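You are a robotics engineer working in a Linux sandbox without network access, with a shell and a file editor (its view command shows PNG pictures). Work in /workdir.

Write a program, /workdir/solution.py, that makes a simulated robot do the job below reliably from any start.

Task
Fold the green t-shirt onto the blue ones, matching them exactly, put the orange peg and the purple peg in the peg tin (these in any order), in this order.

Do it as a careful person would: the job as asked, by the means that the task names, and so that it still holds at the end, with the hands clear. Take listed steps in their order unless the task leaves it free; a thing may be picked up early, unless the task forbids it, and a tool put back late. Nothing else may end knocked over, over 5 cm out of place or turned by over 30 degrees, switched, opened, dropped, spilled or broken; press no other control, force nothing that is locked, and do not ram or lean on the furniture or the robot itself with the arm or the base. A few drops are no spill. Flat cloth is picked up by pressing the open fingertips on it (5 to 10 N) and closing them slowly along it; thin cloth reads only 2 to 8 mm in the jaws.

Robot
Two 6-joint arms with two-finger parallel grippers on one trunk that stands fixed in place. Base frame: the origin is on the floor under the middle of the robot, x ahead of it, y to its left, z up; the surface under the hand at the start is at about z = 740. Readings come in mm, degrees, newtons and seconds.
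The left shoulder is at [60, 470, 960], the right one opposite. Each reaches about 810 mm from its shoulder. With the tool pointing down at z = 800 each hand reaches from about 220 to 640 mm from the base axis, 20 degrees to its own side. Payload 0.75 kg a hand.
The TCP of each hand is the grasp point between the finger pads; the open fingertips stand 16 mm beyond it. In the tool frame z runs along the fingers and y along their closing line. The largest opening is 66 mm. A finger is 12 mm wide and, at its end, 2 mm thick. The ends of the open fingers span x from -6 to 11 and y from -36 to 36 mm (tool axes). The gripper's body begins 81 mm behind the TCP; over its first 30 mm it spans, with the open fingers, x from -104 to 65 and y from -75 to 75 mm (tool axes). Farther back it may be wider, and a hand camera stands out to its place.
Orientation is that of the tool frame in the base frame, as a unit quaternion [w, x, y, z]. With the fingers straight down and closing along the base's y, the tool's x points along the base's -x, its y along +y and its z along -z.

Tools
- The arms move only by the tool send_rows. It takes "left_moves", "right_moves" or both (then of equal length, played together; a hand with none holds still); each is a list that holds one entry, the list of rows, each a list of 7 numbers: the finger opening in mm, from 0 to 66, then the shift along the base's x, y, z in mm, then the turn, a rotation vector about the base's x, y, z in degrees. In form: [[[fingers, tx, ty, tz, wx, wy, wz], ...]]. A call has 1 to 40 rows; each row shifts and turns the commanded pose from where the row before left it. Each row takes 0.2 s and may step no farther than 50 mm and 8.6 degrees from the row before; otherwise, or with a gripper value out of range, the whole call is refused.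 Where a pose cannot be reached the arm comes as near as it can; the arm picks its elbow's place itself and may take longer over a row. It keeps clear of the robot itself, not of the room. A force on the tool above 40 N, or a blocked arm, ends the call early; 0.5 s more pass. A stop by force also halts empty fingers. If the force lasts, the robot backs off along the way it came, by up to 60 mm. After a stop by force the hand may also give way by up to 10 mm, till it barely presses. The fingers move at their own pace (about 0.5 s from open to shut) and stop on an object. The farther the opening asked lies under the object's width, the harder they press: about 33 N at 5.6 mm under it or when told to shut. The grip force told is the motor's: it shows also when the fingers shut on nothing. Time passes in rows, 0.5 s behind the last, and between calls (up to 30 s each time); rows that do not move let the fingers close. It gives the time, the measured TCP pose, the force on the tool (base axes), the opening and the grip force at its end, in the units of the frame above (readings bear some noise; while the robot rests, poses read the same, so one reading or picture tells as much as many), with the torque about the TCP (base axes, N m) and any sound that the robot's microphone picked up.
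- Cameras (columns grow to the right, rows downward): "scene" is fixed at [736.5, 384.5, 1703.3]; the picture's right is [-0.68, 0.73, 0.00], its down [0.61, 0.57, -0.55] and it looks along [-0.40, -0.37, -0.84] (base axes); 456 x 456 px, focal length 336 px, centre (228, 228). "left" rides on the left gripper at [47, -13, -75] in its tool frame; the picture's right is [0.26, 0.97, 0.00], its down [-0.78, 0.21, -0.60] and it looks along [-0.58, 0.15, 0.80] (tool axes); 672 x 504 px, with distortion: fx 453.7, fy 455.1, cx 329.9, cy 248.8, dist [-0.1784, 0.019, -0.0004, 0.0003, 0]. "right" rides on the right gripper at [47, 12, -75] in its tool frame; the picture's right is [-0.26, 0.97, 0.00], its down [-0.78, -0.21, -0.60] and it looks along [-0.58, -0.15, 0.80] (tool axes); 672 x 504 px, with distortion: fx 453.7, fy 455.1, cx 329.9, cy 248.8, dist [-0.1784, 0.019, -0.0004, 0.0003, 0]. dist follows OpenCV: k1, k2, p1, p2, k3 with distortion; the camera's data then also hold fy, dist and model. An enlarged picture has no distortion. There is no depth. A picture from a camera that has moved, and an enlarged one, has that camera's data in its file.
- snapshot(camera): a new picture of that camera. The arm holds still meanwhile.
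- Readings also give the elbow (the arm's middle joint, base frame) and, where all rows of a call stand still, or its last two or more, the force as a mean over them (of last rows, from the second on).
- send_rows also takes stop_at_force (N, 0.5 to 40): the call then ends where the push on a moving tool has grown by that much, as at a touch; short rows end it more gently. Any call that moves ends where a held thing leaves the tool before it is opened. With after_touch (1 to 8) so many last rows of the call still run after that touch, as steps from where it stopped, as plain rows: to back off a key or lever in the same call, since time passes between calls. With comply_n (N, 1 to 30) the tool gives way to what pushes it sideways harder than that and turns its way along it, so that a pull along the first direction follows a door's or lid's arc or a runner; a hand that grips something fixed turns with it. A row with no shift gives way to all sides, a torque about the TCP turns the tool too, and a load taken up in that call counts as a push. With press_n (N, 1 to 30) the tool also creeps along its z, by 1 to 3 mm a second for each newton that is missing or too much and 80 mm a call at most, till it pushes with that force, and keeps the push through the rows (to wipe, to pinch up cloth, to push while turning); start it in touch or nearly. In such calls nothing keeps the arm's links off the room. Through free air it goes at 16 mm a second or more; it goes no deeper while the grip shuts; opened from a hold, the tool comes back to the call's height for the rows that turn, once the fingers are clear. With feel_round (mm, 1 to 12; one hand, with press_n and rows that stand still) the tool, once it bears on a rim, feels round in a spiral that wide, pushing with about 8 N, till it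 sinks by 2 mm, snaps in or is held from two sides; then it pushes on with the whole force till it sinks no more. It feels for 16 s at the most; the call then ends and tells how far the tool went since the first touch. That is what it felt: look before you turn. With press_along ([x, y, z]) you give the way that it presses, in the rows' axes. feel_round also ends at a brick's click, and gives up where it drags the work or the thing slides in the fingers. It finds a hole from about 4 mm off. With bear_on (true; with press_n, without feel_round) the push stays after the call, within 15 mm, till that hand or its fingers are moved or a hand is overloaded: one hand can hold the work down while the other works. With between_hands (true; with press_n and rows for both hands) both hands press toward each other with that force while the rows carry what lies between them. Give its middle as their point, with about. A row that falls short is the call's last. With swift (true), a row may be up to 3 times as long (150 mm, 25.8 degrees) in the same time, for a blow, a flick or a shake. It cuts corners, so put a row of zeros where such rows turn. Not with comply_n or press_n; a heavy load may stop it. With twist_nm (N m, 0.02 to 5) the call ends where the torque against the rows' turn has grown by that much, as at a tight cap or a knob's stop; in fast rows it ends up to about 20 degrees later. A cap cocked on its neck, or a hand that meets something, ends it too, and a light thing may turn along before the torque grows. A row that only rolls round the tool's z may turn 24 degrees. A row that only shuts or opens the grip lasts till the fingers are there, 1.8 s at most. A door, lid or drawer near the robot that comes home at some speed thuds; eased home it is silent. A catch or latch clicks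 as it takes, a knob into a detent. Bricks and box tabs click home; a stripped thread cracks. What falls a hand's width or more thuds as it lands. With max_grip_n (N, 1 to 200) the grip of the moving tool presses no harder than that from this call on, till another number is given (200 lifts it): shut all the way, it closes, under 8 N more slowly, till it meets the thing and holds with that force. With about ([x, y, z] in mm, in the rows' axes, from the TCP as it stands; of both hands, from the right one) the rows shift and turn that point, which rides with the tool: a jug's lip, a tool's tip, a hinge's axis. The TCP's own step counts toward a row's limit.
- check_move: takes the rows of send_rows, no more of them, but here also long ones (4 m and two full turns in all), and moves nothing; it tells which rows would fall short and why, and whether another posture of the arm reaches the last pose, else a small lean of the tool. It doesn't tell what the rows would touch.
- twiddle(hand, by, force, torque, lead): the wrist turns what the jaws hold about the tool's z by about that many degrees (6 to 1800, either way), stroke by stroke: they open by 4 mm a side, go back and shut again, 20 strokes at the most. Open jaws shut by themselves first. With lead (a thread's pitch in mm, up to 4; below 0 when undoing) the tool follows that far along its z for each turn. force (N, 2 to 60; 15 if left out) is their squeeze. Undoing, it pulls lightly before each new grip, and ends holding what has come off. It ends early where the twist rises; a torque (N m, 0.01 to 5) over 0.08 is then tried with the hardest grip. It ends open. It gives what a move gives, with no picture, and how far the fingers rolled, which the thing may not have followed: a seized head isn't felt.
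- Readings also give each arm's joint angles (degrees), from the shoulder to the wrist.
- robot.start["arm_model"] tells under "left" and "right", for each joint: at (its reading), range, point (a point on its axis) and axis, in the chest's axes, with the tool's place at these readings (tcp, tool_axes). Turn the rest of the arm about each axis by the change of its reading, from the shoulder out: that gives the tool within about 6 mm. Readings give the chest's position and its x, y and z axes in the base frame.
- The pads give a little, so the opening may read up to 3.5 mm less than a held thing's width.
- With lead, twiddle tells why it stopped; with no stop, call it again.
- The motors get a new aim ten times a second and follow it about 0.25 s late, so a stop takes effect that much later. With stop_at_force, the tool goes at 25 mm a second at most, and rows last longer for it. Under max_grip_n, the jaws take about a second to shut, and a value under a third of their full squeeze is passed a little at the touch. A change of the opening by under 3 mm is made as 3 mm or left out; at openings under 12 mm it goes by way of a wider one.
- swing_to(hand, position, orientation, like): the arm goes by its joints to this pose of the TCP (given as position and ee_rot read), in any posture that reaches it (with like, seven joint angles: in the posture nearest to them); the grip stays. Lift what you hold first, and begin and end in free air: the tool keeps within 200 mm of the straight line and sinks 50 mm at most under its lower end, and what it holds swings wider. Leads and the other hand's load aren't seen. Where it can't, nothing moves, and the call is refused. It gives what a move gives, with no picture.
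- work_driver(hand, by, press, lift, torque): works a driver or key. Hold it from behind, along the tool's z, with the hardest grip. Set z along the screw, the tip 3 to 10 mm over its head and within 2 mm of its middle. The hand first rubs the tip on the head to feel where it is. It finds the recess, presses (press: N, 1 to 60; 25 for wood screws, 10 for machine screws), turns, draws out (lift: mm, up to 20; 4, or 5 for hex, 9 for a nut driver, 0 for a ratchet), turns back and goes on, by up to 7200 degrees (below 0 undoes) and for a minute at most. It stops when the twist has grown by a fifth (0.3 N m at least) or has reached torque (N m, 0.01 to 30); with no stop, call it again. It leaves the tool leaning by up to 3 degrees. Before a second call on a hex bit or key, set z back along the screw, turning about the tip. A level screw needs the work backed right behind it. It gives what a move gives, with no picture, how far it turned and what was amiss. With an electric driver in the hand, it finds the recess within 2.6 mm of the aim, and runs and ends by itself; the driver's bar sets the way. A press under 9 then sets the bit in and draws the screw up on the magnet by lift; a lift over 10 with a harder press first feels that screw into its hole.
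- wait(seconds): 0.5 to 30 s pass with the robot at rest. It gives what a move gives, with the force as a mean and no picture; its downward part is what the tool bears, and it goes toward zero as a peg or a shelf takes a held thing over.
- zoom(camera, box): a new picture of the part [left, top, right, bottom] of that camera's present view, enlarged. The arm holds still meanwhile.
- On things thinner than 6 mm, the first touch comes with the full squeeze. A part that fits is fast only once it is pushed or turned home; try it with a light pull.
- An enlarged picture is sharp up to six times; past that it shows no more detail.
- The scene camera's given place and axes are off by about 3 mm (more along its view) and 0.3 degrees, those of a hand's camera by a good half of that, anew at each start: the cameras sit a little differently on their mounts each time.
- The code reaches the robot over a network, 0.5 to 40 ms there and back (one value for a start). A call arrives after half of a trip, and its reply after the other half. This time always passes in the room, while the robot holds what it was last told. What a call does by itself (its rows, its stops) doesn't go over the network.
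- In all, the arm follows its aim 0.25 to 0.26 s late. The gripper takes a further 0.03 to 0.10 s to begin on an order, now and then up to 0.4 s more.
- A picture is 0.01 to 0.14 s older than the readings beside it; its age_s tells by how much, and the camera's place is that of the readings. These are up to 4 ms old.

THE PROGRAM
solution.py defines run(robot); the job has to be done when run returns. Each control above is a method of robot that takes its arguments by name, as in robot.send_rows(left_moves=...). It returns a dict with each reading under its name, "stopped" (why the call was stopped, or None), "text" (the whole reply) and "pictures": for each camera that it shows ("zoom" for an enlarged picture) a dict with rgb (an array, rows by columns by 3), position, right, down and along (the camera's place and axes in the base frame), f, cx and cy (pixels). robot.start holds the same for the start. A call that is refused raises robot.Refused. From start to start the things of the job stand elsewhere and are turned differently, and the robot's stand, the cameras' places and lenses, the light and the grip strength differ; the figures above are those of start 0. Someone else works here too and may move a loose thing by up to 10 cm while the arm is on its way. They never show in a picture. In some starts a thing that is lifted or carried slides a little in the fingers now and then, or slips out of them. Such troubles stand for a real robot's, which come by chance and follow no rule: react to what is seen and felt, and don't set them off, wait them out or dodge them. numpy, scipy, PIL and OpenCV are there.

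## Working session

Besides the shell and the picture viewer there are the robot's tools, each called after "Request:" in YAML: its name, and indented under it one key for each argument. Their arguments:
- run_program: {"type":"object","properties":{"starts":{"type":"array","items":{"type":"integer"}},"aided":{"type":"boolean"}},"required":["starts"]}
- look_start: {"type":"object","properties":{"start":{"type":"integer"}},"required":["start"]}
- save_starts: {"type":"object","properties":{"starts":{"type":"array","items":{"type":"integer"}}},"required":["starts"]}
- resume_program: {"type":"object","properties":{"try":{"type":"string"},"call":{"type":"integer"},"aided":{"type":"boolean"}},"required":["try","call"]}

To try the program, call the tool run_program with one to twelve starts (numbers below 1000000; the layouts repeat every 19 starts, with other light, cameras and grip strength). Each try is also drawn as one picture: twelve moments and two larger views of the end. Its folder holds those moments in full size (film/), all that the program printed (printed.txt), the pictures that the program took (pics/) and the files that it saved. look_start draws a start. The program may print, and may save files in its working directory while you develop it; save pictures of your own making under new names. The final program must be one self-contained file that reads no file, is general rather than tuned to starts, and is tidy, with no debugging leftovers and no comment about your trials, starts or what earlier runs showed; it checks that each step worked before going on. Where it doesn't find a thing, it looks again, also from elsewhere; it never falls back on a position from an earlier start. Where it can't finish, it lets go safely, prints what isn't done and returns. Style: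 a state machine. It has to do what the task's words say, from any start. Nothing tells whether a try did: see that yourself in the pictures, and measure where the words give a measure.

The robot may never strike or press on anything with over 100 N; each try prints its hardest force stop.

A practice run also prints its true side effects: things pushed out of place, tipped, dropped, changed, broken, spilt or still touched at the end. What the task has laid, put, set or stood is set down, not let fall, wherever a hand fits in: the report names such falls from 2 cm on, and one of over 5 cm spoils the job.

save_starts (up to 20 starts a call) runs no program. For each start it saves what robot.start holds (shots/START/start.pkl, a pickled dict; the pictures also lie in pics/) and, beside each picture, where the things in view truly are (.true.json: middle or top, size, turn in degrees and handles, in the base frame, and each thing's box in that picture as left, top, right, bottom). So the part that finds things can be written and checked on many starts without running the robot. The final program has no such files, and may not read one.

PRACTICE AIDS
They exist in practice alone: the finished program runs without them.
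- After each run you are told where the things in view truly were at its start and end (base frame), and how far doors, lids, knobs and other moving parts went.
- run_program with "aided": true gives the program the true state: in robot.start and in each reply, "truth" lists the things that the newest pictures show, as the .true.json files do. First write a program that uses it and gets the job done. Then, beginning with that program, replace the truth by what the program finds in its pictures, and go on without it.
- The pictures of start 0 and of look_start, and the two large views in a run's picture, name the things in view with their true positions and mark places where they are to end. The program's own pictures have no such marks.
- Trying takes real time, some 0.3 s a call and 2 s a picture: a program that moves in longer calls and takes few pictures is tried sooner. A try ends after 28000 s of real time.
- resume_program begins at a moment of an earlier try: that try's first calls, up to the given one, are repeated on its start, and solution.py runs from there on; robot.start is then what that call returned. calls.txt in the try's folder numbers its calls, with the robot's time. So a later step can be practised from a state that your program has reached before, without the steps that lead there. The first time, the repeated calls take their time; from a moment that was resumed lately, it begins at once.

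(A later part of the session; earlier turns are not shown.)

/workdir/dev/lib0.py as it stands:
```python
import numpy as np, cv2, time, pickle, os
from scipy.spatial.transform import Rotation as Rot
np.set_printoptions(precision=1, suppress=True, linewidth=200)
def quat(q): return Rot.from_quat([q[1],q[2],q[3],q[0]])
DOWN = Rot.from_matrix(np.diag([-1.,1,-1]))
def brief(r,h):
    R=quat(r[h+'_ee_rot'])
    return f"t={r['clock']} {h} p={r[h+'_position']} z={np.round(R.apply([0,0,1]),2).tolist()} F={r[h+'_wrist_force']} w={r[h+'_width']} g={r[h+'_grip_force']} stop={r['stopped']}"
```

```bash
cd /workdir; ls -R runs/002_start0 | head -50; cat runs/002_start0/printed.txt | cut -c1-700; cat runs/002_start0/calls.txt | cut -c1-200
python3 -c "
from PIL import Image
import glob
fs=sorted(glob.glob('runs/002_start0/pics/*zoom*.png'))[:3]
W=Image.new('RGB',(1800,600))
for j,f in enumerate(fs): W.paste(Image.open(f).resize((600,600),Image.LANCZOS),(600*j,0))
W.save('pics/v.png')"
```

```text
runs/002_start0:
calls.txt
film
film.png
pics
printed.txt
solution.py

runs/002_start0/film:
00_0s.png
01_0s.png
02_0s.png
03_5s.png
04_5s.png
05_5s.png
06_5s.png
07_5s.png
08_5s.png
09_5s.png
10_5s.png
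11_5s.png

runs/002_start0/pics:
000_left.json
000_left.png
000_right.json
000_right.png
000_scene.json
000_scene.png
004_scene.json
004_scene.png
005_zoom.json
005_zoom.png
006_zoom.json
006_zoom.png
007_zoom.json
007_zoom.png
008_zoom.json
008_zoom.png
/workdir/runs/002_start0 ['.link', 'solution.py', 'printed.txt', 'pics'] True
dict_keys(['stopped', 'text', 'clock', 'left_position', 'left_ee_rot', 'left_wrist_force', 'left_ft_torque', 'left_width', 'left_grip_force', 'left_joint angles', 'left_elbow', 'right_position', 'right_ee_rot', 'right_wrist_force', 'right_ft_torque', 'right_width', 'right_grip_force', 'right_joint angles', 'right_elbow', 'chest position', 'chest axes', 'truth', 'pictures', 'arm_model'])
[{'name': 'green t-shirt', 'centre': [413.0, -20.0, 742.0], 'corners': [[182.0, -187.0, 742.0], [528.0, -272.0, 743.0], [528.0, 232.0, 743.0], [182.0, 146.0, 742.0]], 'top_z': 748.0, 'own_corners': [[182.0, -187.0, 742.0], [182.0, 146.0, 742.0], [528.0, 232.0, 743.0], [528.0, -272.0, 743.0]], 'lies_open': 1.0, 'neck': [616.0, -20.0, 742.0]}, {'name': 'orange peg', 'centre': [314.0, 396.0, 748.0], 'size': [88.0, 17.0, 16.0], 'yaw': 149.0, 'tilt': 0, 'foot_top_z': [740.0, 756.0]}, {'name': 'wash tin', 'top': [575.0, -424.0, 744.0], 'size': [124.0, 79.0], 'yaw': -77.0}, {'name': 'purple peg', 'centre': [386.0, 224.0, 748.0], 'size': [88.0, 17.0, 16.0], 'yaw': -138.0, 'tilt': 0, 'foot_top_z': [7
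2.7628750801086426 clock: 2.5
left_position: [381.0, 568.5, 1049.2]
left_ee_rot: [-0.001, 0.001, 1.0, -0.003]
left_wrist_force: [-4.7, -1.7, -2.3]
left_ft_torque: [0.05, -0.09, 0.03]
left_width: 66.0
left_grip_force: 0.1
left_joint angles: [-17.2, -4.3, 0.0, 97.0, 0.2, 87.5, -17.3]
left_elbow: [94.9, 480.9, 1264.0]
right_position: [499.7, -470.9, 989.9]
right_ee_rot: [-0.007, -0.001, 1.0, 0.0]
right_wrist_force: [0.5, 0.2, 0.6]
right_ft_torque: [0.0, 0.09, 0.03]
right_width: 66.0
right_grip_force: 0.0
right_joint angles: [-0.1, 17.2, 0.0, 80.4, 0.0, 83.3, -0.2]
right_elbow: [205.0, -470.1, 1229.0]
left joints allow a turn about the tool's z of: [150.0, -190.0]
chest position: [0.0, -0.0, 959.8]
chest axes: [[1.0, 0.0, 0.0], [0.0, 1.0, 0.0], [0.0, 0.0, 1.0]] dict_keys(['stopped', 'text', 'clock', 'left_position', 'left_ee_rot', 'left_wrist_force', 'left_ft_torque', 'left_width', 'left_grip_force', 'left_joint angles', 'left_elbow', 'right_position', 'right_ee_rot', 'right_wrist_force', 'right_ft_torque', 'right_width', 'right_grip_force', 'right_joint angles', 'right_elbow', "left joints allow a turn about the tool's z of", 'chest position', 'chest axes', 'truth', 'pictures']) dict_keys([])
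1.1024889945983887 t=3.7 left p=[381.4, 569.5, 1049.8] z=[-0.0, -0.01, -1.0] F=[-3.4, -1.3, -2.1] w=66.0 g=0.2 stop=None
1.0156254768371582 t=4.8 left p=[381.5, 569.7, 1050.0] z=[-0.0, -0.01, -1.0] F=[-3.5, -0.2, -2.3] w=66.0 g=0.0 stop=None
1.4081754684448242 taken
1.014549732208252 2.40 times; it has an f, cx and cy of its own {'position': array([ 736.5,  384.5, 1703.3]), 'right': array([-0.7,  0.7,  0. ]), 'down': array([ 0.6,  0.6, -0.5]), 'along': array([-0.4, -0.4, -0.8]), 'f': 806.3, 'cx': 283.2, 'cy': 139.2, 'age_s': 0.107, 'rgb': (456, 456, 3)}
0.79 times; it has an f, cx and cy of its own {'position': array([ 453.4, -459. , 1065.9]), 'right': array([ 0.3,  1. , -0. ]), 'down': array([ 0.8, -0.2,  0.6]), 'along': array([ 0.6, -0.2, -0.8]), 'f': 357.5, 'cx': 327.4, 'cy': 248.0, 'age_s': 0.09, 'rgb': (506, 672, 3)}
0.25167202949523926 {'stopped': None, 'text': 'right hand would fall short: row 1 (row 1: joint 2 at its end (1 is at the shoulder); short by 148.0 mm and 0.0 degrees; no clear posture reaches the last pose from here)', 'right hand would fall short': 'row 1 (row 1: joint 2 at its end (1 is at the shoulder); short by 148.0 mm and 0.0 degrees; no clear posture reaches the last pose from here)', 'truth': [{'name': 'green t-shirt', 'centre': [413.0, -20.0, 742.0], 'corners': [[182.0, -187.0, 742.0], [528.0, -272.0, 743.0], [528.0, 232.0, 743.0], [182.0, 146.0, 742.0]], 'top_z': 748.0, 'own_corners': [[182.0, -187.0, 742.0], [182.0, 146.0, 742.0], [528.0, 232.0, 743.0], [528.0, -272.0, 743.0]], '
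1 2.5 s send_rows
2 3.7 s send_rows
3 4.8 s send_rows
4 4.8 s snapshot
5 4.8 s zoom
6 4.8 s zoom
7 4.8 s zoom
8 4.8 s zoom
9 4.8 s check_move
```

View /workdir/pics/v.png

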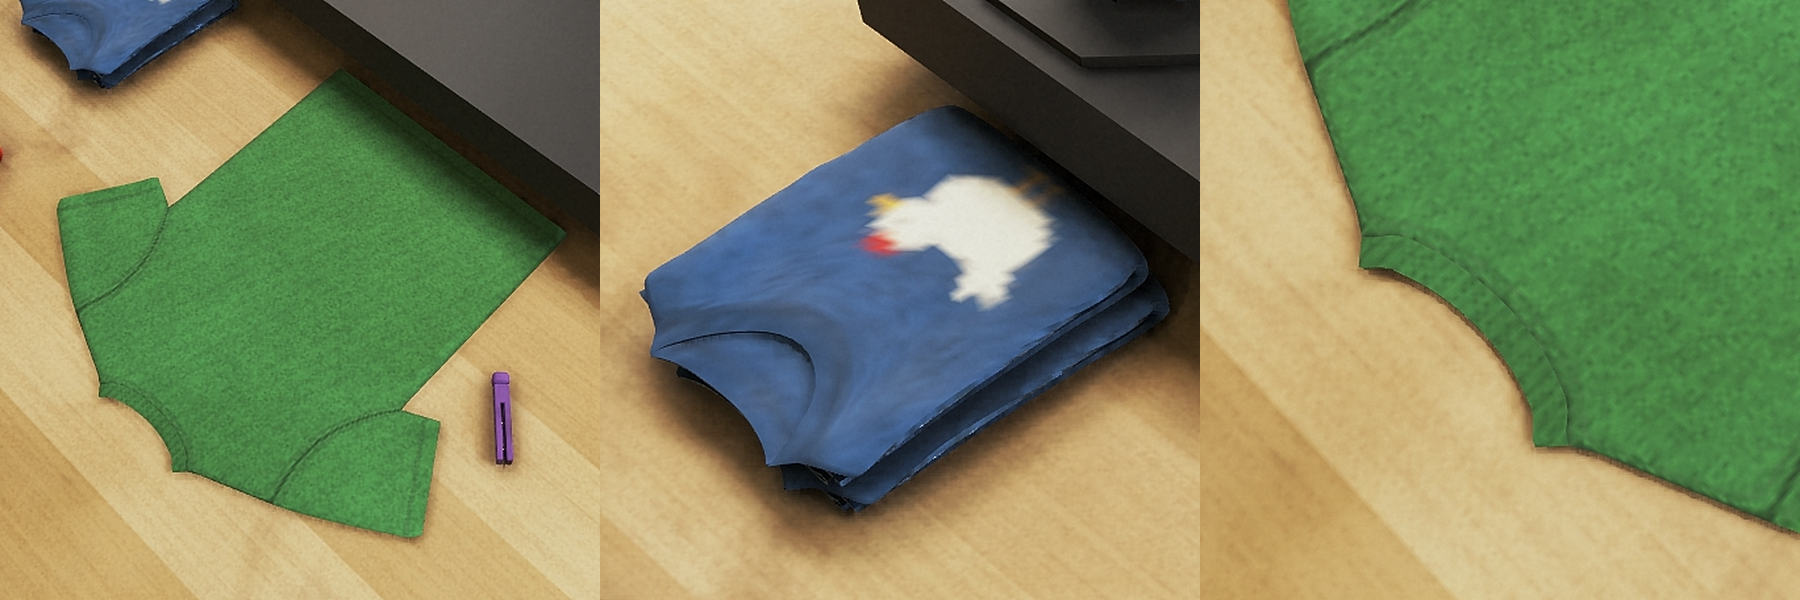

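```bash
cd /workdir; cat > dev/view.py <<'EOF'
import numpy as np, cv2, json, glob, sys, pickle
from PIL import Image
def load(f):
    p=json.load(open(f.replace('.png','.json')))
    p={k:(np.array(v) if isinstance(v,list) else v) for k,v in p.items()}
    p['rgb']=np.array(Image.open(f).convert('RGB')); return p
def proj(p,X):
    d=np.asarray(X,float)-p['position']
    z=d@p['along']; x=d@p['right']/z; y=d@p['down']/z
    if p.get('dist') is not None:
        k1,k2,p1,p2,k3=p['dist']; r2=x*x+y*y; g=1+k1*r2+k2*r2**2+k3*r2**3
        x,y=x*g+2*p1*x*y+p2*(r2+2*x*x),y*g+p1*(r2+2*y*y)+2*p2*x*y
    return np.stack([p['cx']+p['f']*x,p['cy']+p.get('fy',p['f'])*y],-1)
def ray(p,uv,z):
    d=p['along']+p['right']*(uv[0]-p['cx'])/p['f']+p['down']*(uv[1]-p['cy'])/p.get('fy',p['f'])
    return p['position']+d*(z-p['position'][2])/d[2]
def top(p,x0,x1,y0,y1,z=743,s=1.5,grid=50):
    xs=np.arange(x1,x0,-1/s); ys=np.arange(y1,y0,-1/s)
    X=np.stack(np.meshgrid(xs,ys,indexing='ij'),-1); X=np.concatenate([X,np.full(X.shape[:2]+(1,),z)],-1)
    uv=(proj(p,X)-0.5).astype(np.float32)
    im=cv2.remap(p['rgb'],uv[...,0],uv[...,1],cv2.INTER_CUBIC)
    if grid:
        for x in range(int(np.ceil(x0/grid))*grid,int(x1),grid):
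            r=int((x1-x)*s); im[r,::4]=255; cv2.putText(im,str(x),(0,r),0,0.4,(0,0,0),1)
        for y in range(int(np.ceil(y0/grid))*grid,int(y1),grid):
            c=min(int((y1-y)*s),im.shape[1]-1); im[::4,c]=255; cv2.putText(im,str(y),(c,12),0,0.4,(0,0,0),1)
    return im
def sheet(fs,out='pics/v.png',w=450,n=4):
    ims=[Image.open(f).convert('RGB') if isinstance(f,str) else Image.fromarray(f) for f in fs]
    ims=[i.resize((w,int(i.height*w/i.width)),Image.LANCZOS) for i in ims]
    h=max(i.height for i in ims); n=min(n,len(ims))
    W=Image.new('RGB',(w*n,h*((len(ims)+n-1)//n)))
    for j,i in enumerate(ims): W.paste(i,(w*(j%n),h*(j//n)))
    W.save(out)
EOF
python3 -c "
import sys; sys.path.insert(0,'dev')
from view import *
a=top(load('runs/002_start0/pics/005_zoom.png'),140,680,-300,260,s=1.6)
b=top(load('runs/002_start0/pics/006_zoom.png'),140,460,-600,-280,z=782,s=2.7)
sheet([a,b],w=880)
# platform corners
def tri(ps):
    A=[];b=[]
    for p,uv in ps:
        d=ray(p,uv,0)-p['position']; d/=np.linalg.norm(d); M=np.eye(3)-np.outer(d,d); A.append(M); b.append(M@p['position'])
    return np.linalg.lstsq(np.vstack(A),np.concatenate(b),rcond=None)[0]
S=lambda i:load(f'shots/{i}/pics/000_scene.png')
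print(tri([(S(0),(142,120)),(S(12),(150,62)),(S(15),(20,320))]), tri([(S(0),(144,135)),(S(12),(152,78)),(S(15),(25,345))]))
"

```

```text
[ 177.62688999 -591.52166328  836.65455817] [ 177.26908161 -597.41068319  770.49580491]
```

View /workdir/pics/v.png

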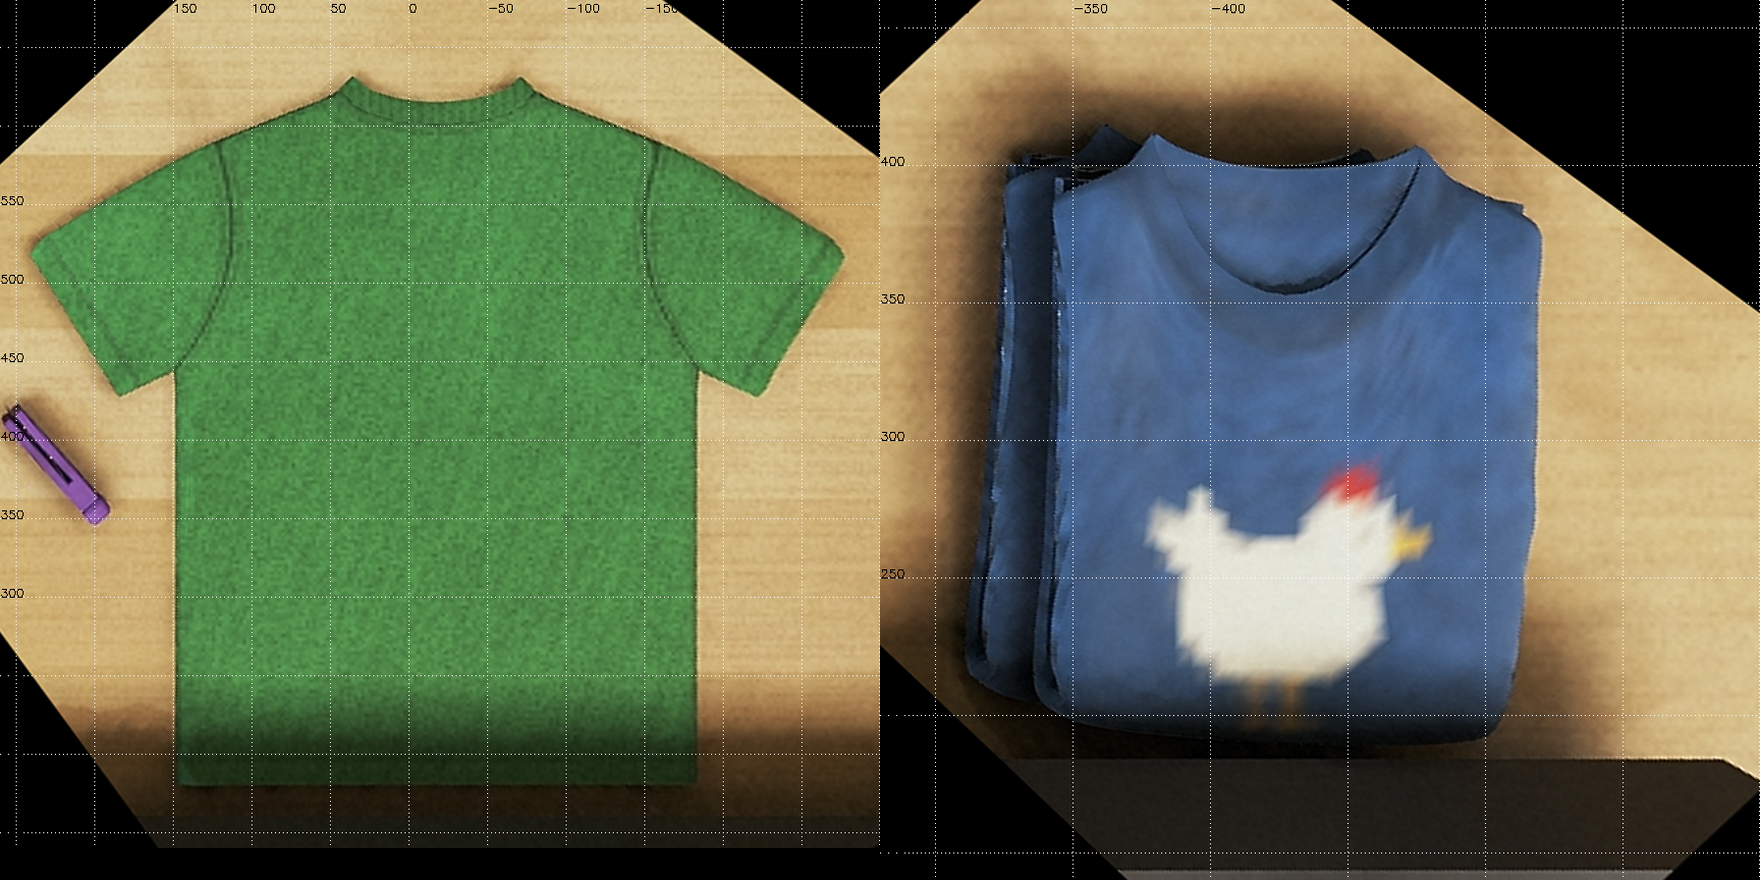

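```bash
cd /workdir && cat > dev/lib.py <<'EOF'
import numpy as np, cv2, time, pickle, os, sys
from scipy.spatial.transform import Rotation as Rot, Slerp
from PIL import Image
np.set_printoptions(precision=1, suppress=True, linewidth=200)
def quat(q): return Rot.from_quat([q[1],q[2],q[3],q[0]])
DOWN = Rot.from_matrix(np.diag([-1.,1,-1]))
SH={'left':np.array([60.,470,960]),'right':np.array([60.,-470,960])}
def ori(yaw=0,tilt=0,tdir=None):
    """yaw: turn about z from DOWN; tilt: fingers lean toward heading tdir (default yaw)"""
    tdir=yaw if tdir is None else tdir
    a=np.radians(tdir)
    return Rot.from_rotvec(np.radians(tilt)*np.array([np.sin(a),-np.cos(a),0]))*Rot.from_euler('z',yaw,degrees=True)*DOWN
def head(h,p): return np.degrees(np.arctan2(p[1]-SH[h][1],p[0]-SH[h][0]))
def proj(p,X):
    d=np.asarray(X,float)-p['position']
    z=d@p['along']; x=d@p['right']/z; y=d@p['down']/z
    return np.stack([p['cx']+p['f']*x,p['cy']+p.get('fy',p['f'])*y],-1)
class Bot:
    def __init__(s,robot):
        s.robot=robot; s.r=robot.start; s.n=0
        s.cmd={h:[np.array(s.r[h+'_position']),quat(s.r[h+'_ee_rot'])] for h in SH}
        s.w={h:(66. if s.r[h+'_width']>60 else (0. if s.r[h+'_grip_force']>3 else s.r[h+'_width'])) for h in SH}
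        s.scene=robot.start['pictures'].get('scene') or robot.snapshot(camera='scene')['pictures']['scene']
    def pos(s,h): return np.array(s.r[h+'_position'])
    def rot(s,h): return quat(s.r[h+'_ee_rot'])
    def tip(s,h): return s.pos(h)+s.rot(h).apply([0,0,16])
    def say(s,tag,hs):
        for h in hs:
            e=np.degrees((s.rot(h)*s.cmd[h][1].inv()).as_rotvec())
            print(f"{s.r['clock']:.1f} {tag} {h[0]} tip={s.tip(h)} dp={s.pos(h)-s.cmd[h][0]} dr={e} F={s.r[h+'_wrist_force']} w={s.r[h+'_width']} g={s.r[h+'_grip_force']} {s.r['stopped'] or ''}")
    def send(s,rows,tag='',**kw):
        n=len(next(iter(rows.values())))
        for i in range(0,n,40):
            t=time.time()
            s.r=s.robot.send_rows(**{h+'_moves':[[list(map(float,x)) for x in v[i:i+40]]] for h,v in rows.items()},**kw)
            for h,v in rows.items():
                for x in v[i:i+40]:
                    s.cmd[h][0]=s.cmd[h][0]+np.array(x[1:4]); s.cmd[h][1]=Rot.from_rotvec(np.radians(x[4:7]))*s.cmd[h][1]; s.w[h]=x[0]
            s.say(tag+f'[{time.time()-t:.0f}s]',rows)
            if s.r['stopped']:
                for h in rows: s.cmd[h]=[s.pos(h),s.rot(h)]
                break
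        return s.r
    def path(s,ways,step=40,tag='',**kw):
        """ways: hand -> list of (tip, rot or None, width or None)"""
        rows={h:[] for h in ways}; cur={h:list(s.cmd[h]) for h in ways}; w=dict(s.w)
        for k in range(len(next(iter(ways.values())))):
            seg={}; n=1
            for h in ways:
                wp=tuple(ways[h][k])+(None,None)
                R=cur[h][1] if wp[1] is None else wp[1]
                p=np.array(wp[0],float)-R.apply([0,0,16])
                if wp[2] is not None: w[h]=wp[2]
                seg[h]=(p-cur[h][0],np.degrees((R*cur[h][1].inv()).as_rotvec())); cur[h]=[p,R]
                n=max(n,int(np.ceil(np.linalg.norm(seg[h][0])/step)),int(np.ceil(np.linalg.norm(seg[h][1])/8.4)))
            for h in ways: rows[h]+=[[w[h],*(seg[h][0]/n),*(seg[h][1]/n)]]*n
        return s.send(rows,tag,**kw)
    def go(s,h,p,R=None,w=None,**kw): return s.path({h:[(p,R,w)]},**kw)
    def grip(s,h,w,n=1,**kw): return s.send({h:[[w,0,0,0,0,0,0]]*n},'grip',**kw)
    def shot(s,c=(420,-20,760),r=330,name=None):
        uv=proj(s.scene,c); d=s.scene['f']*r/np.linalg.norm(np.array(c)-s.scene['position'])
        d=min(d,227); uv=np.clip(uv,d,456-d)
        q=s.robot.zoom(camera='scene',box=[int(uv[0]-d),int(uv[1]-d),int(uv[0]+d),int(uv[1]+d)])
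        for o in q.get('truth',[]):
            if o['name']=='green t-shirt': print('   shirt',o['centre'],o['own_corners'],'neck',o['neck'],'top',o['top_z'],o['lies_open'])
        return q['pictures']['zoom']
    def truth(s,name):
        return [o for o in s.r['truth'] if o['name']==name]
EOF
cat > dev/e.py <<'EOF'
def run(robot):
    b=Bot(robot)
    h='left'
    for w0,P in ((40,np.array([300,125,740.])),):
        R=ori(-50)
        b.go(h,P+[0,0,40],R,w0)
        b.shot(P,120)
        b.go(h,P+[0,0,15])
        b.send({h:[[w0,0,0,0,0,0,0]]*5},'press',press_n=7)
        print(b.r['text'])
        b.shot(P,120)
        b.send({h:[[w,0,0,0,0,0,0] for w in np.linspace(w0,0,9)[1:]]+[[0,0,0,0,0,0,0]]*2},'close',press_n=7)
        b.shot(P,120)
        b.cmd[h][0]=b.pos(h)
        b.go(h,P+[0,-10,50],step=20)
        b.shot(P,200)
        robot.snapshot(camera='left')
        b.path({h:[(P+[0,-50,70],),(P+[0,-100,40],),(P+[0,-110,15],)]},step=20)
        b.shot()
        b.grip(h,40,3)
        b.go(h,P+[0,-110,100])
        b.go(h,P+[0,200,200])
        b.shot()
EOF
cat dev/lib.py dev/e.py > solution.py
cat > dev/show.py <<'EOF'
import sys,glob; sys.path.insert(0,'/workdir/dev')
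from view import *
import os
d=sorted(glob.glob('/workdir/runs/*'))[-1] if len(sys.argv)<2 or sys.argv[1]=='-' else glob.glob(f'/workdir/runs/{sys.argv[1]}*')[0]
fs=[f for f in sorted(glob.glob(d+'/pics/*.png')) if not os.path.basename(f).startswith('000')]
if len(sys.argv)>2: fs=eval('fs['+sys.argv[2]+']')
print(d,[os.path.basename(f)[:-4] for f in fs])
sheet(fs,'/workdir/pics/v.png',w=int(sys.argv[3]) if len(sys.argv)>3 else 400,n=4)
EOF
```

```text
(no output)
```

Request:
run_program:
  starts: [12]
  aided: true

```text
start 12: the program ran to its end; ended at 16 s after 16 calls; force stops 0; side effects: none; picture: runs/003_start12/film.png
truly, at the start (base frame, mm): green t-shirt middle [413.0, -20.0, 742.0], its own corners (two of the hem, then the upper outer ends) [[182.0, -187.0, 742.0], [182.0, 146.0, 742.0], [528.0, 232.0, 743.0], [528.0, -272.0, 743.0]], the middle of its top edge [616.0, -20.0, 742.0], 100% lying open; orange peg middle [284.0, 188.0, 748.0], turned 148.0 degrees; wash tin top [559.0, -361.0, 744.0], turned -90.0 degrees; purple peg middle [538.0, 329.0, 748.0], turned 50.0 degrees; peg tin middle [559.0, -361.0, 762.0], turned -90.0 degrees; folded blue t-shirt middle [295.0, -390.0, 771.0], turned -89.0 degrees; folded blue t-shirt middle [293.0, -387.0, 750.0], turned -92.0 degrees; potted basil middle [797.0, -710.0, 822.0], turned -90.0 degrees
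truly, at the end (base frame, mm): green t-shirt middle [402.0, -21.0, 745.0], its own corners (two of the hem, then the upper outer ends) [[174.0, -165.0, 742.0], [218.0, 86.0, 746.0], [449.0, 199.0, 741.0], [522.0, -260.0, 742.0]], the middle of its top edge [602.0, -4.0, 742.0], 89% lying open; orange peg middle [284.0, 188.0, 748.0], turned 148.0 degrees; wash tin top [559.0, -361.0, 744.0], turned -90.0 degrees; purple peg middle [538.0, 329.0, 748.0], turned 50.0 degrees; peg tin middle [559.0, -361.0, 762.0], turned -90.0 degrees; folded blue t-shirt middle [295.0, -390.0, 771.0], turned -89.0 degrees; folded blue t-shirt middle [293.0, -387.0, 750.0], turned -92.0 degrees; potted basil middle [797.0, -710.0, 822.0], turned -90.0 degrees
[1.  0.8 7.7] dr=[-0.7  0.1  0.2] F=[0.3, -0.8, 2.4] w=40.0 g=0.1 
4.0 press[4s] l tip=[300.5 125.2 746.6] dp=[ 0.5  0.5 -8.4] dr=[-0.9  0.2  0.3] F=[-0.5, 0.2, 2.3] w=40.0 g=0.0 
clock: 4.0
left_position: [300.5, 125.5, 762.6]
left_ee_rot: [0.002, 0.42, 0.907, -0.008]
left_wrist_force: [-0.5, 0.2, 2.3]
left_mean force: [0.48, -0.41, 1.91]
left_ft_torque: [0.13, 0.09, -0.03]
left_width: 40.0
left_grip_force: 0.0
left_joint angles: [54.7, 32.7, 0.0, 104.0, 1.0, 42.7, 4.2]
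left_elbow: [182.1, 297.0, 1179.9]
right_position: [500.5, -469.7, 986.6]
right_ee_rot: [-0.005, 0.0, 1.0, -0.001]
right_wrist_force: [0.5, 0.7, 0.0]
right_mean force: [0.51, -0.04, 0.42]
right_ft_torque: [0.0, 0.1, 0.0]
right_width: 66.0
right_grip_force: 0.1
right_joint angles: [0.1, 17.2, 0.0, 80.9, -0.1, 82.5, 0.1]
right_elbow: [205.8, -470.1, 1228.9]
left joints allow a turn about the tool's z of: [180.0, -170.0]
chest position: [-0.1, -0.1, 960.0]
chest axes: [[1.0, 0.0, 0.0], [0.0, 1.0, 0.0], [0.0, 0.0, 1.0]]
   shirt [413.0, -20.0, 742.0] [[182.0, -187.0, 742.0], [182.0, 146.0, 742.0], [528.0, 232.0, 743.0], [528.0, -272.0, 743.0]] neck [616.0, -20.0, 742.0] top 747.0 1.0
8.3 close[40s] l tip=[300.7 123.6 741.6] dp=[  0.7  -1.  -13.4] dr=[-1.3 -0.   0.1] F=[-0.7, 0.5, 9.3] w=1.6 g=33.3 
   shirt [409.0, -12.0, 742.0] [[175.0, -169.0, 742.0], [202.0, 163.0, 743.0], [513.0, 239.0, 742.0], [523.0, -265.0, 742.0]] neck [608.0, -11.0, 742.0] top 756.0 1.0
9.4 [10s] l tip=[293.8 124.2 768.8] dp=[ -5.7   8.9 -21.2] dr=[1.  1.7 0.2] F=[0.3, -0.4, -3.2] w=1.6 g=32.9 
   shirt [405.0, -8.0, 744.0] [[176.0, -166.0, 742.0], [198.0, 166.0, 742.0], [503.0, 243.0, 742.0], [521.0, -260.0, 742.0]] neck [603.0, -5.0, 742.0] top 778.0 1.0
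11.6 [15s] l tip=[297.9  21.1 750.8] dp=[-2.   6.2 -4.2] dr=[-0.3  0.5  0.2] F=[-2.7, 4.4, 2.6] w=1.6 g=32.9 
   shirt [402.0, -22.0, 745.0] [[174.0, -165.0, 742.0], [221.0, 84.0, 749.0], [449.0, 199.0, 741.0], [522.0, -260.0, 742.0]] neck [602.0, -4.0, 742.0] top 774.0 0.88
12.9 grip[15s] l tip=[298.   19.6 749.6] dp=[-1.9  4.7 -5.4] dr=[-0.3  0.2  0.3] F=[-2.9, 5.1, 1.0] w=39.6 g=0.0 
14.0 [11s] l tip=[295.7  23.5 811.3] dp=[ -3.9   8.  -28.7] dr=[1.7 1.4 0.2] F=[0.4, 0.0, -3.3] w=39.6 g=0.1 
16.4 [5s] l tip=[299.6 322.8 931.5] dp=[-0.1 -2.2 -8.5] dr=[-0.2  1.  -0.2] F=[4.3, -1.9, -0.5] w=39.6 g=0.1 
   shirt [402.0, -21.0, 745.0] [[174.0, -165.0, 742.0], [218.0, 86.0, 746.0], [449.0, 199.0, 741.0], [522.0, -260.0, 742.0]] neck [602.0, -4.0, 742.0] top 771.0 0.89
```

```bash
cd /workdir; python3 dev/show.py; cat $(ls -d runs/* | tail -1)/printed.txt | grep -v '^right\|^chest'
```

```text
/workdir/runs/003_start12 ['002_zoom', '005_zoom', '008_zoom', '010_zoom', '011_left', '013_zoom', '018_zoom']
1.7 [2s] l tip=[301.3 126.6 787.3] dp=[1.3 1.8 7.3] dr=[-0.7  0.1  0.6] F=[0.2, 1.3, 1.9] w=40.0 g=0.0 
   shirt [413.0, -20.0, 742.0] [[182.0, -187.0, 742.0], [182.0, 146.0, 742.0], [528.0, 232.0, 743.0], [528.0, -272.0, 743.0]] neck [616.0, -20.0, 742.0] top 748.0 1.0
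2.5 [1s] l tip=[301.  125.6 762.7] dp=[1.  0.8 7.7] dr=[-0.7  0.1  0.2] F=[0.3, -0.8, 2.4] w=40.0 g=0.1 
4.0 press[4s] l tip=[300.5 125.2 746.6] dp=[ 0.5  0.5 -8.4] dr=[-0.9  0.2  0.3] F=[-0.5, 0.2, 2.3] w=40.0 g=0.0 
clock: 4.0
left_position: [300.5, 125.5, 762.6]
left_ee_rot: [0.002, 0.42, 0.907, -0.008]
left_wrist_force: [-0.5, 0.2, 2.3]
left_mean force: [0.48, -0.41, 1.91]
left_ft_torque: [0.13, 0.09, -0.03]
left_width: 40.0
left_grip_force: 0.0
left_joint angles: [54.7, 32.7, 0.0, 104.0, 1.0, 42.7, 4.2]
left_elbow: [182.1, 297.0, 1179.9]
left joints allow a turn about the tool's z of: [180.0, -170.0]
   shirt [413.0, -20.0, 742.0] [[182.0, -187.0, 742.0], [182.0, 146.0, 742.0], [528.0, 232.0, 743.0], [528.0, -272.0, 743.0]] neck [616.0, -20.0, 742.0] top 747.0 1.0
8.3 close[40s] l tip=[300.7 123.6 741.6] dp=[  0.7  -1.  -13.4] dr=[-1.3 -0.   0.1] F=[-0.7, 0.5, 9.3] w=1.6 g=33.3 
   shirt [409.0, -12.0, 742.0] [[175.0, -169.0, 742.0], [202.0, 163.0, 743.0], [513.0, 239.0, 742.0], [523.0, -265.0, 742.0]] neck [608.0, -11.0, 742.0] top 756.0 1.0
9.4 [10s] l tip=[293.8 124.2 768.8] dp=[ -5.7   8.9 -21.2] dr=[1.  1.7 0.2] F=[0.3, -0.4, -3.2] w=1.6 g=32.9 
   shirt [405.0, -8.0, 744.0] [[176.0, -166.0, 742.0], [198.0, 166.0, 742.0], [503.0, 243.0, 742.0], [521.0, -260.0, 742.0]] neck [603.0, -5.0, 742.0] top 778.0 1.0
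11.6 [15s] l tip=[297.9  21.1 750.8] dp=[-2.   6.2 -4.2] dr=[-0.3  0.5  0.2] F=[-2.7, 4.4, 2.6] w=1.6 g=32.9 
   shirt [402.0, -22.0, 745.0] [[174.0, -165.0, 742.0], [221.0, 84.0, 749.0], [449.0, 199.0, 741.0], [522.0, -260.0, 742.0]] neck [602.0, -4.0, 742.0] top 774.0 0.88
12.9 grip[15s] l tip=[298.   19.6 749.6] dp=[-1.9  4.7 -5.4] dr=[-0.3  0.2  0.3] F=[-2.9, 5.1, 1.0] w=39.6 g=0.0 
14.0 [11s] l tip=[295.7  23.5 811.3] dp=[ -3.9   8.  -28.7] dr=[1.7 1.4 0.2] F=[0.4, 0.0, -3.3] w=39.6 g=0.1 
16.4 [5s] l tip=[299.6 322.8 931.5] dp=[-0.1 -2.2 -8.5] dr=[-0.2  1.  -0.2] F=[4.3, -1.9, -0.5] w=39.6 g=0.1 
   shirt [402.0, -21.0, 745.0] [[174.0, -165.0, 742.0], [218.0, 86.0, 746.0], [449.0, 199.0, 741.0], [522.0, -260.0, 742.0]] neck [602.0, -4.0, 742.0] top 771.0 0.89
```

View /workdir/pics/v.png

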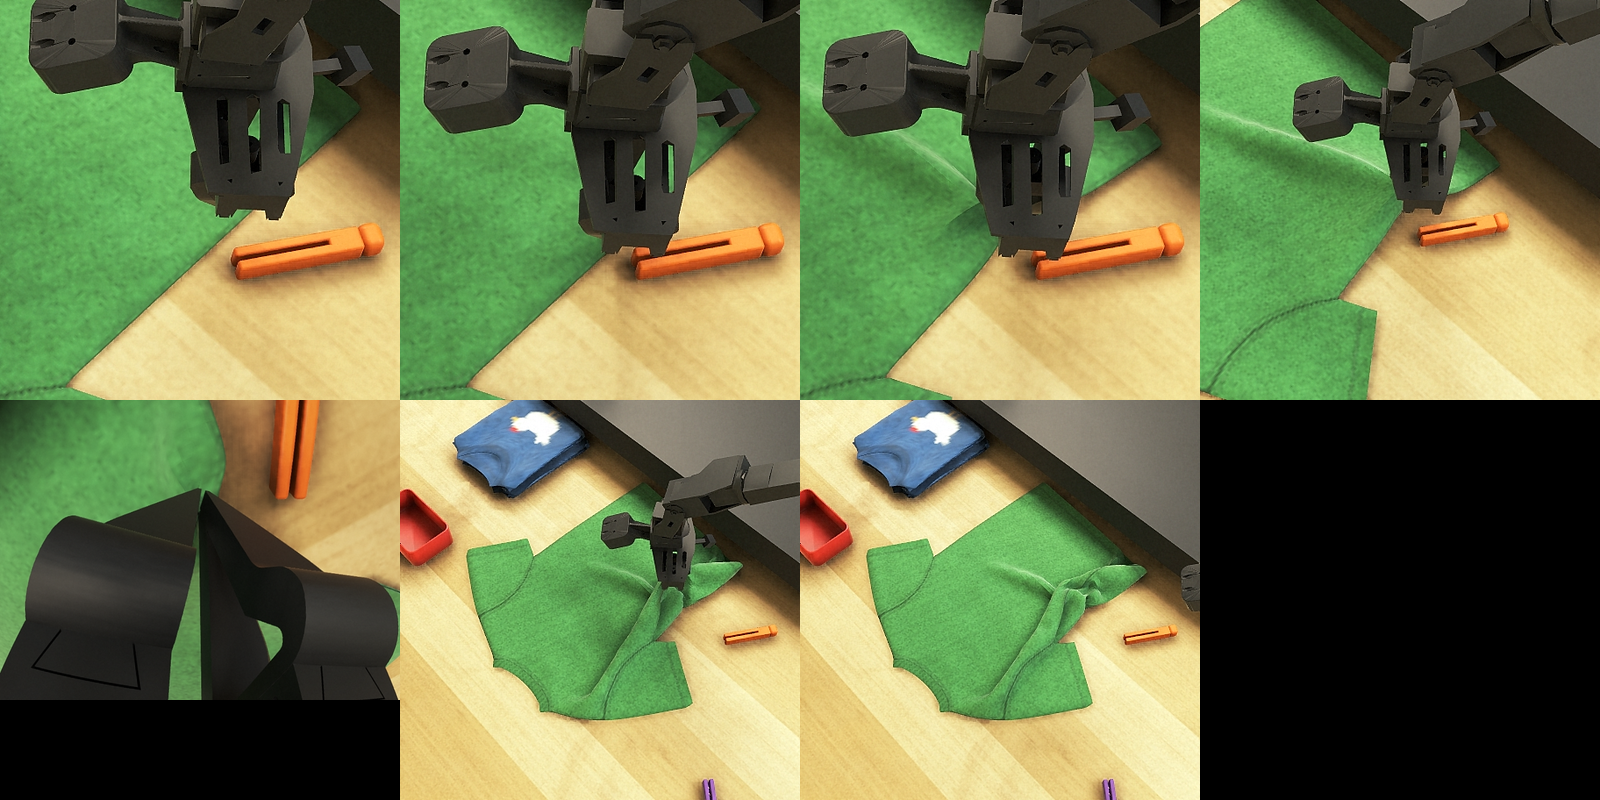

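```bash
cd /workdir && which gcc cc g++ clang; python3 -c "import numba" ; python3 -c "import matplotlib; print('mpl')"; cat >> dev/lib.py <<'EOF'
    def check(s,h,p,R,w=30,via=()):
        cur=list(s.cmd[h]); rows=[]
        for q,Q in list(via)+[(p,R)]:
            q=np.array(q,float)-Q.apply([0,0,16])
            rows.append([w,*(q-cur[0]),*np.degrees((Q*cur[1].inv()).as_rotvec())]); cur=[q,Q]
        return s.robot.check_move(**{h+'_moves':[[list(map(float,x)) for x in rows]]})['text']
LOG=open('log.txt','w')
def print(*a):
    LOG.write(' '.join(map(str,a))+'\n'); LOG.flush()
EOF
cat > dev/e.py <<'EOF'
def run(robot):
    b=Bot(robot)
    b.go('left',[350,550,1000])
    h='right'
    b.go(h,[350,-100,900],ori(45))
    def minx(y,z,R,w=30):
        lo,hi=140,340; msg=''
        t=b.check(h,[hi,y,z],R,w)
        if 'short' in t: return t
        while hi-lo>4:
            m=(lo+hi)/2; t=b.check(h,[m,y,z],R,w,via=[([340,y,z],R)])
            if 'short' in t: lo=m; msg=t
            else: hi=m
        return f'{hi:.0f} {msg[35:120]}'
    for yaw,tilt,td in ((0,0,0),(45,0,0),(90,0,0),(135,0,0),(90,20,90),(0,20,90),(0,20,180),(90,20,180),(120,30,120),(100,35,100),(0,40,180)):
        print('y=0',yaw,tilt,td,minx(0,740,ori(yaw,tilt,td)))
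    print('w66',minx(0,740,ori(90),66),'w0',minx(0,740,ori(90),0))
    b.go(h,[400,-440,950],ori(0))
    for yaw,tilt,td in ((0,0,0),(90,0,0),(0,20,180),(90,20,180),(90,40,180),(0,40,180)):
        print('pile',yaw,tilt,td,minx(-440,795,ori(yaw,tilt,td)))
    for tilt in (0,15,30,45,60):
        R=ori(40,tilt); lo,hi=520,780; u=np.array([np.cos(np.radians(40)),np.sin(np.radians(40)),0])
        while hi-lo>3:
            m=(lo+hi)/2; t=b.check(h,np.array([60,-470,740])+m*u,R,via=[(np.array([60,-470,760])+500*u,R)])
            if 'short' in t: hi=m; msg=t
            else: lo=m
        print('reach',tilt,lo,msg[35:130])
    for yaw in (0,90):
        b.go(h,[550,0,900],ori(yaw),30)
        b.shot(b.pos(h)+[0,0,70],130)
        b.grip(h,0,3)
        b.shot(b.pos(h)+[0,0,70],130)
EOF
cat dev/lib.py dev/e.py > solution.py
```

```text
which: no gcc in (/usr/local/sbin:/usr/local/bin:/usr/sbin:/usr/bin:/sbin:/bin)
which: no cc in (/usr/local/sbin:/usr/local/bin:/usr/sbin:/usr/bin:/sbin:/bin)
which: no g++ in (/usr/local/sbin:/usr/local/bin:/usr/sbin:/usr/bin:/sbin:/bin)
which: no clang in (/usr/local/sbin:/usr/local/bin:/usr/sbin:/usr/bin:/sbin:/bin)
Traceback (most recent call last):
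  File "<string>", line 1, in <module>
    import numba
ModuleNotFoundError: No module named 'numba'
Traceback (most recent call last):
  File "<string>", line 1, in <module>
    import matplotlib; print('mpl')
    ^^^^^^^^^^^^^^^^^
ModuleNotFoundError: No module named 'matplotlib'
```

Request:
run_program:
  starts: [9]

```text
start 9: the program ran to its end; ended at 17 s after 173 calls; force stops 0; side effects: none; picture: runs/004_start9/film.png
truly, at the start (base frame, mm): green t-shirt middle [440.0, -43.0, 742.0], its own corners (two of the hem, then the upper outer ends) [[214.0, -217.0, 742.0], [203.0, 116.0, 742.0], [547.0, 213.0, 743.0], [562.0, -291.0, 742.0]], the middle of its top edge [643.0, -36.0, 742.0], 100% lying open; orange peg middle [298.0, 201.0, 748.0], turned 174.0 degrees; wash tin top [655.0, -368.0, 744.0], turned -78.0 degrees; purple peg middle [581.0, 346.0, 748.0], turned 45.0 degrees; folded blue t-shirt middle [343.0, -493.0, 771.0], turned -91.0 degrees; folded blue t-shirt middle [341.0, -492.0, 750.0], turned -94.0 degrees
truly, at the end (base frame, mm): green t-shirt middle [440.0, -43.0, 742.0], its own corners (two of the hem, then the upper outer ends) [[214.0, -217.0, 742.0], [203.0, 116.0, 742.0], [547.0, 213.0, 743.0], [562.0, -291.0, 742.0]], the middle of its top edge [643.0, -36.0, 742.0], 100% lying open; orange peg middle [298.0, 201.0, 748.0], turned 174.0 degrees; wash tin top [655.0, -368.0, 744.0], turned -78.0 degrees; purple peg middle [581.0, 346.0, 748.0], turned 45.0 degrees; peg tin middle [655.0, -368.0, 762.0], turned -78.0 degrees; folded blue t-shirt middle [343.0, -493.0, 771.0], turned -91.0 degrees; folded blue t-shirt middle [341.0, -492.0, 750.0], turned -94.0 degrees
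```

```bash
cd /workdir; python3 dev/show.py; cat $(ls -d runs/* | tail -1)/log.txt
```

```text
/workdir/runs/004_start9 ['169_zoom', '171_zoom', '173_zoom', '176_zoom']
2.7 [2s] l tip=[ 345.6  546.1 1005.2] dp=[-4.3 -3.7  5.2] dr=[-0.9  0.1 -0.2] F=[-4.4, -0.9, -1.0] w=66.1 g=0.0 
4.5 [1s] r tip=[ 347.8 -104.2  903.3] dp=[-2.  -4.2  3.3] dr=[ 0.   0.9 -0.5] F=[-3.2, -3.4, 0.7] w=66.1 g=0.1 
y=0 0 0 0 237 (row 2: the arm would meet the robot's body; short by 3.0 mm and 0.0 degrees; no clea
y=0 45 0 0 237 (row 2: the arm would meet the robot's body; short by 5.0 mm and 0.0 degrees; no clea
y=0 90 0 0 237 (row 2: the arm would meet the robot's body; short by 5.0 mm and 0.0 degrees; no clea
y=0 135 0 0 237 (row 2: the arm would meet the robot's body; short by 5.0 mm and 0.0 degrees; no clea
y=0 90 20 90 249 (row 2: the arm would meet the robot's body; short by 6.0 mm and 0.0 degrees; no clea
y=0 0 20 90 237 (row 2: the arm would meet the robot's body; short by 5.0 mm and 0.0 degrees; no clea
y=0 0 20 180 181 (row 2: the arm would meet the robot's body; short by 6.0 mm and 0.0 degrees; no clea
y=0 90 20 180 212 (row 2: the arm would meet the robot's body; short by 6.0 mm and 0.0 degrees; no clea
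y=0 120 30 120 224 (row 2: the arm would meet the robot's body; short by 4.0 mm and 0.0 degrees; no clea
y=0 100 35 100 243 (row 2: the arm would meet the robot's body; short by 3.0 mm and 0.0 degrees; no clea
y=0 0 40 180 right hand would fall short: row 1 (row 1: joint 2 at its end (1 is at the shoulder); short by 44.0 mm and 14.0 degrees; no clear posture reaches the last pose from here; it does with the tool turned by [23.0, 0.0, -19.0] degrees about the base axes)
w66 237 (row 2: the arm would meet the robot's body; short by 5.0 mm and 0.0 degrees; no clea w0 237 (row 2: the arm would meet the robot's body; short by 5.0 mm and 0.0 degrees; no clea
7.8 [1s] r tip=[ 400.4 -437.6  947.2] dp=[ 0.7  2.2 -2.8] dr=[0.6 1.  0.3] F=[1.3, 0.3, -2.0] w=66.1 g=0.1 
pile 0 0 0 215 (row 2: the arm would meet the robot's body; short by 5.0 mm and 0.0 degrees; no clea
pile 90 0 0 231 (row 2: the arm would meet the robot's body; short by 3.0 mm and 0.0 degrees; no clea
pile 0 20 180 184 (row 2: the arm would meet the robot's body; short by 6.0 mm and 0.0 degrees; no clea
pile 90 20 180 209 (row 2: the arm would meet the robot's body; short by 7.0 mm and 0.0 degrees; no clea
pile 90 40 180 206 (row 2: the arm would meet the robot's body; short by 4.0 mm and 0.0 degrees; no clea
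pile 0 40 180 184 (row 2: the arm would meet the robot's body; short by 5.0 mm and 0.0 degrees; no clea
reach 0 603.28125 (row 2: joint 2 at its end (1 is at the shoulder); short by 5.0 mm and 0.0 degrees; no clear po
reach 15 656.09375 (row 2: joint 2 at its end (1 is at the shoulder); short by 4.0 mm and 0.0 degrees; no clear po
reach 30 704.84375 (row 2: joint 2 at its end (1 is at the shoulder); short by 5.0 mm and 0.0 degrees; no clear po
reach 45 520  2 (row 1: the arm can't take that pose from this posture; short by 82.0 mm and 15.0 degrees; a
reach 60 520  2 (row 1: the arm can't take that pose from this posture; short by 140.0 mm and 29.0 degrees; 
11.5 [2s] r tip=[ 513.6 -104.1  912.7] dp=[ -36.4 -104.3   12.7] dr=[ 0.6 -0.1  0.1] F=[-3.3, -2.3, -1.3] w=30.0 g=0.0 
12.8 grip[1s] r tip=[ 513.6 -104.6  910. ] dp=[ -36.4 -104.7   10. ] dr=[ 0.3  0.1 -0. ] F=[2.8, 1.6, 1.6] w=0.0 g=25.8 
15.5 [2s] r tip=[ 509.4 -105.5  911.3] dp=[ -40.2 -105.6   11.3] dr=[ 0.4  1.5 -2.9] F=[-1.5, -1.5, 0.4] w=30.0 g=0.1 
16.9 grip[1s] r tip=[ 508.3 -105.9  904.6] dp=[ -41.  -105.9    4.6] dr=[ 0.1  2.4 -2.8] F=[1.8, 1.8, -0.5] w=0.0 g=25.5 
```

View /workdir/pics/v.png

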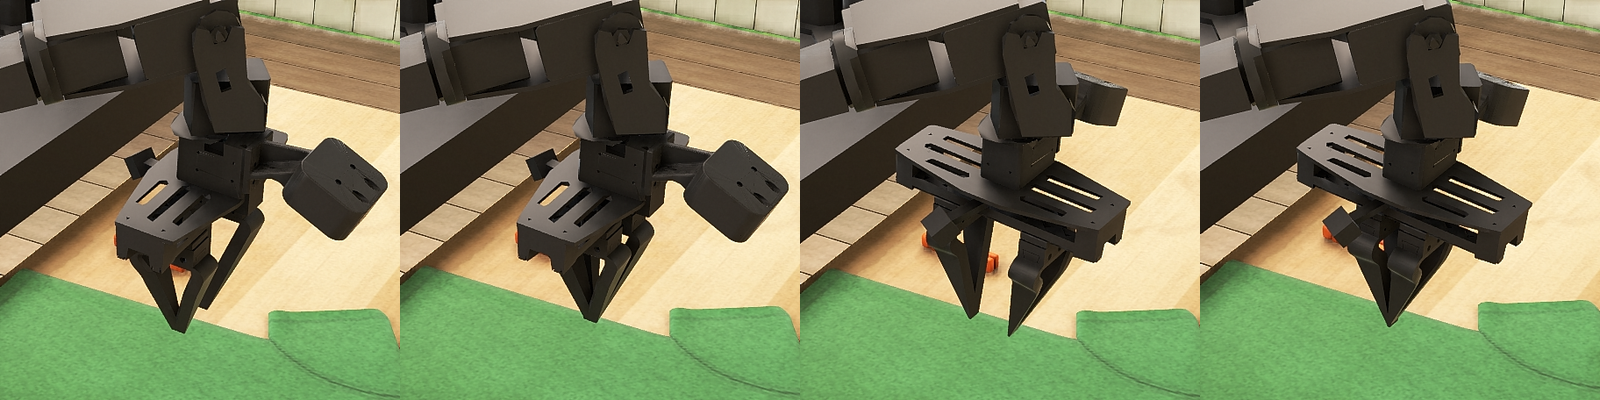

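```bash
cd /workdir && cat > dev/e.py <<'EOF'
def run(robot):
    b=Bot(robot)
    data=[]
    def rec(h,tag):
        data.append(dict(h=h,tag=tag,cp=b.cmd[h][0].copy(),cr=b.cmd[h][1].as_matrix(),p=b.pos(h),r=b.rot(h).as_matrix(),q=np.array(b.r[h+'_joint angles']),F=b.r[h+'_wrist_force']))
    rng=np.random.default_rng(0)
    for h,sg in (('right',-1),('left',1)):
        o='left' if h=='right' else 'right'
        b.go(o,[350,-sg*500,980],ori(0))
        for P,t in (([400,sg*150,860],0),([540,sg*20,860],30),([260,-sg*120,900],20)):
            P=np.array(P,float); R=ori(head(h,P),t)
            b.go(h,P,R); rec(h,'to')
            for d in ([0,0,-30],[0,0,5],[0,0,5],[0,0,5],[0,0,5],[0,0,10],[0,0,30],[0,0,-10],[0,0,-10],[0,0,-10],[0,0,0],[20,0,0],[-20,0,0],[0,-sg*20,0],[0,sg*20,0],[0,0,0]):
                P=P+d; b.go(h,P,tag=str(d)); rec(h,str(d))
        for k in range(25):
            a=np.radians(-sg*rng.uniform(15,70)); r=rng.uniform(380,680); t=max(0,(r-560)/4)+rng.uniform(0,5)
            P=np.array([60+r*np.cos(a),sg*470+r*np.sin(a),rng.uniform(790,850)]); P[0]=max(P[0],290)
            b.go(h,P,ori(head(h,P)+(rng.uniform(-40,40) if t<10 else 0),t,head(h,P))); rec(h,'rnd')
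        b.go(h,[400,sg*200,950])
    pickle.dump((data,robot.start['arm_model']),open('data.pkl','wb'))
EOF
cat dev/lib.py dev/e.py > solution.py
```

```text
(no output)
```

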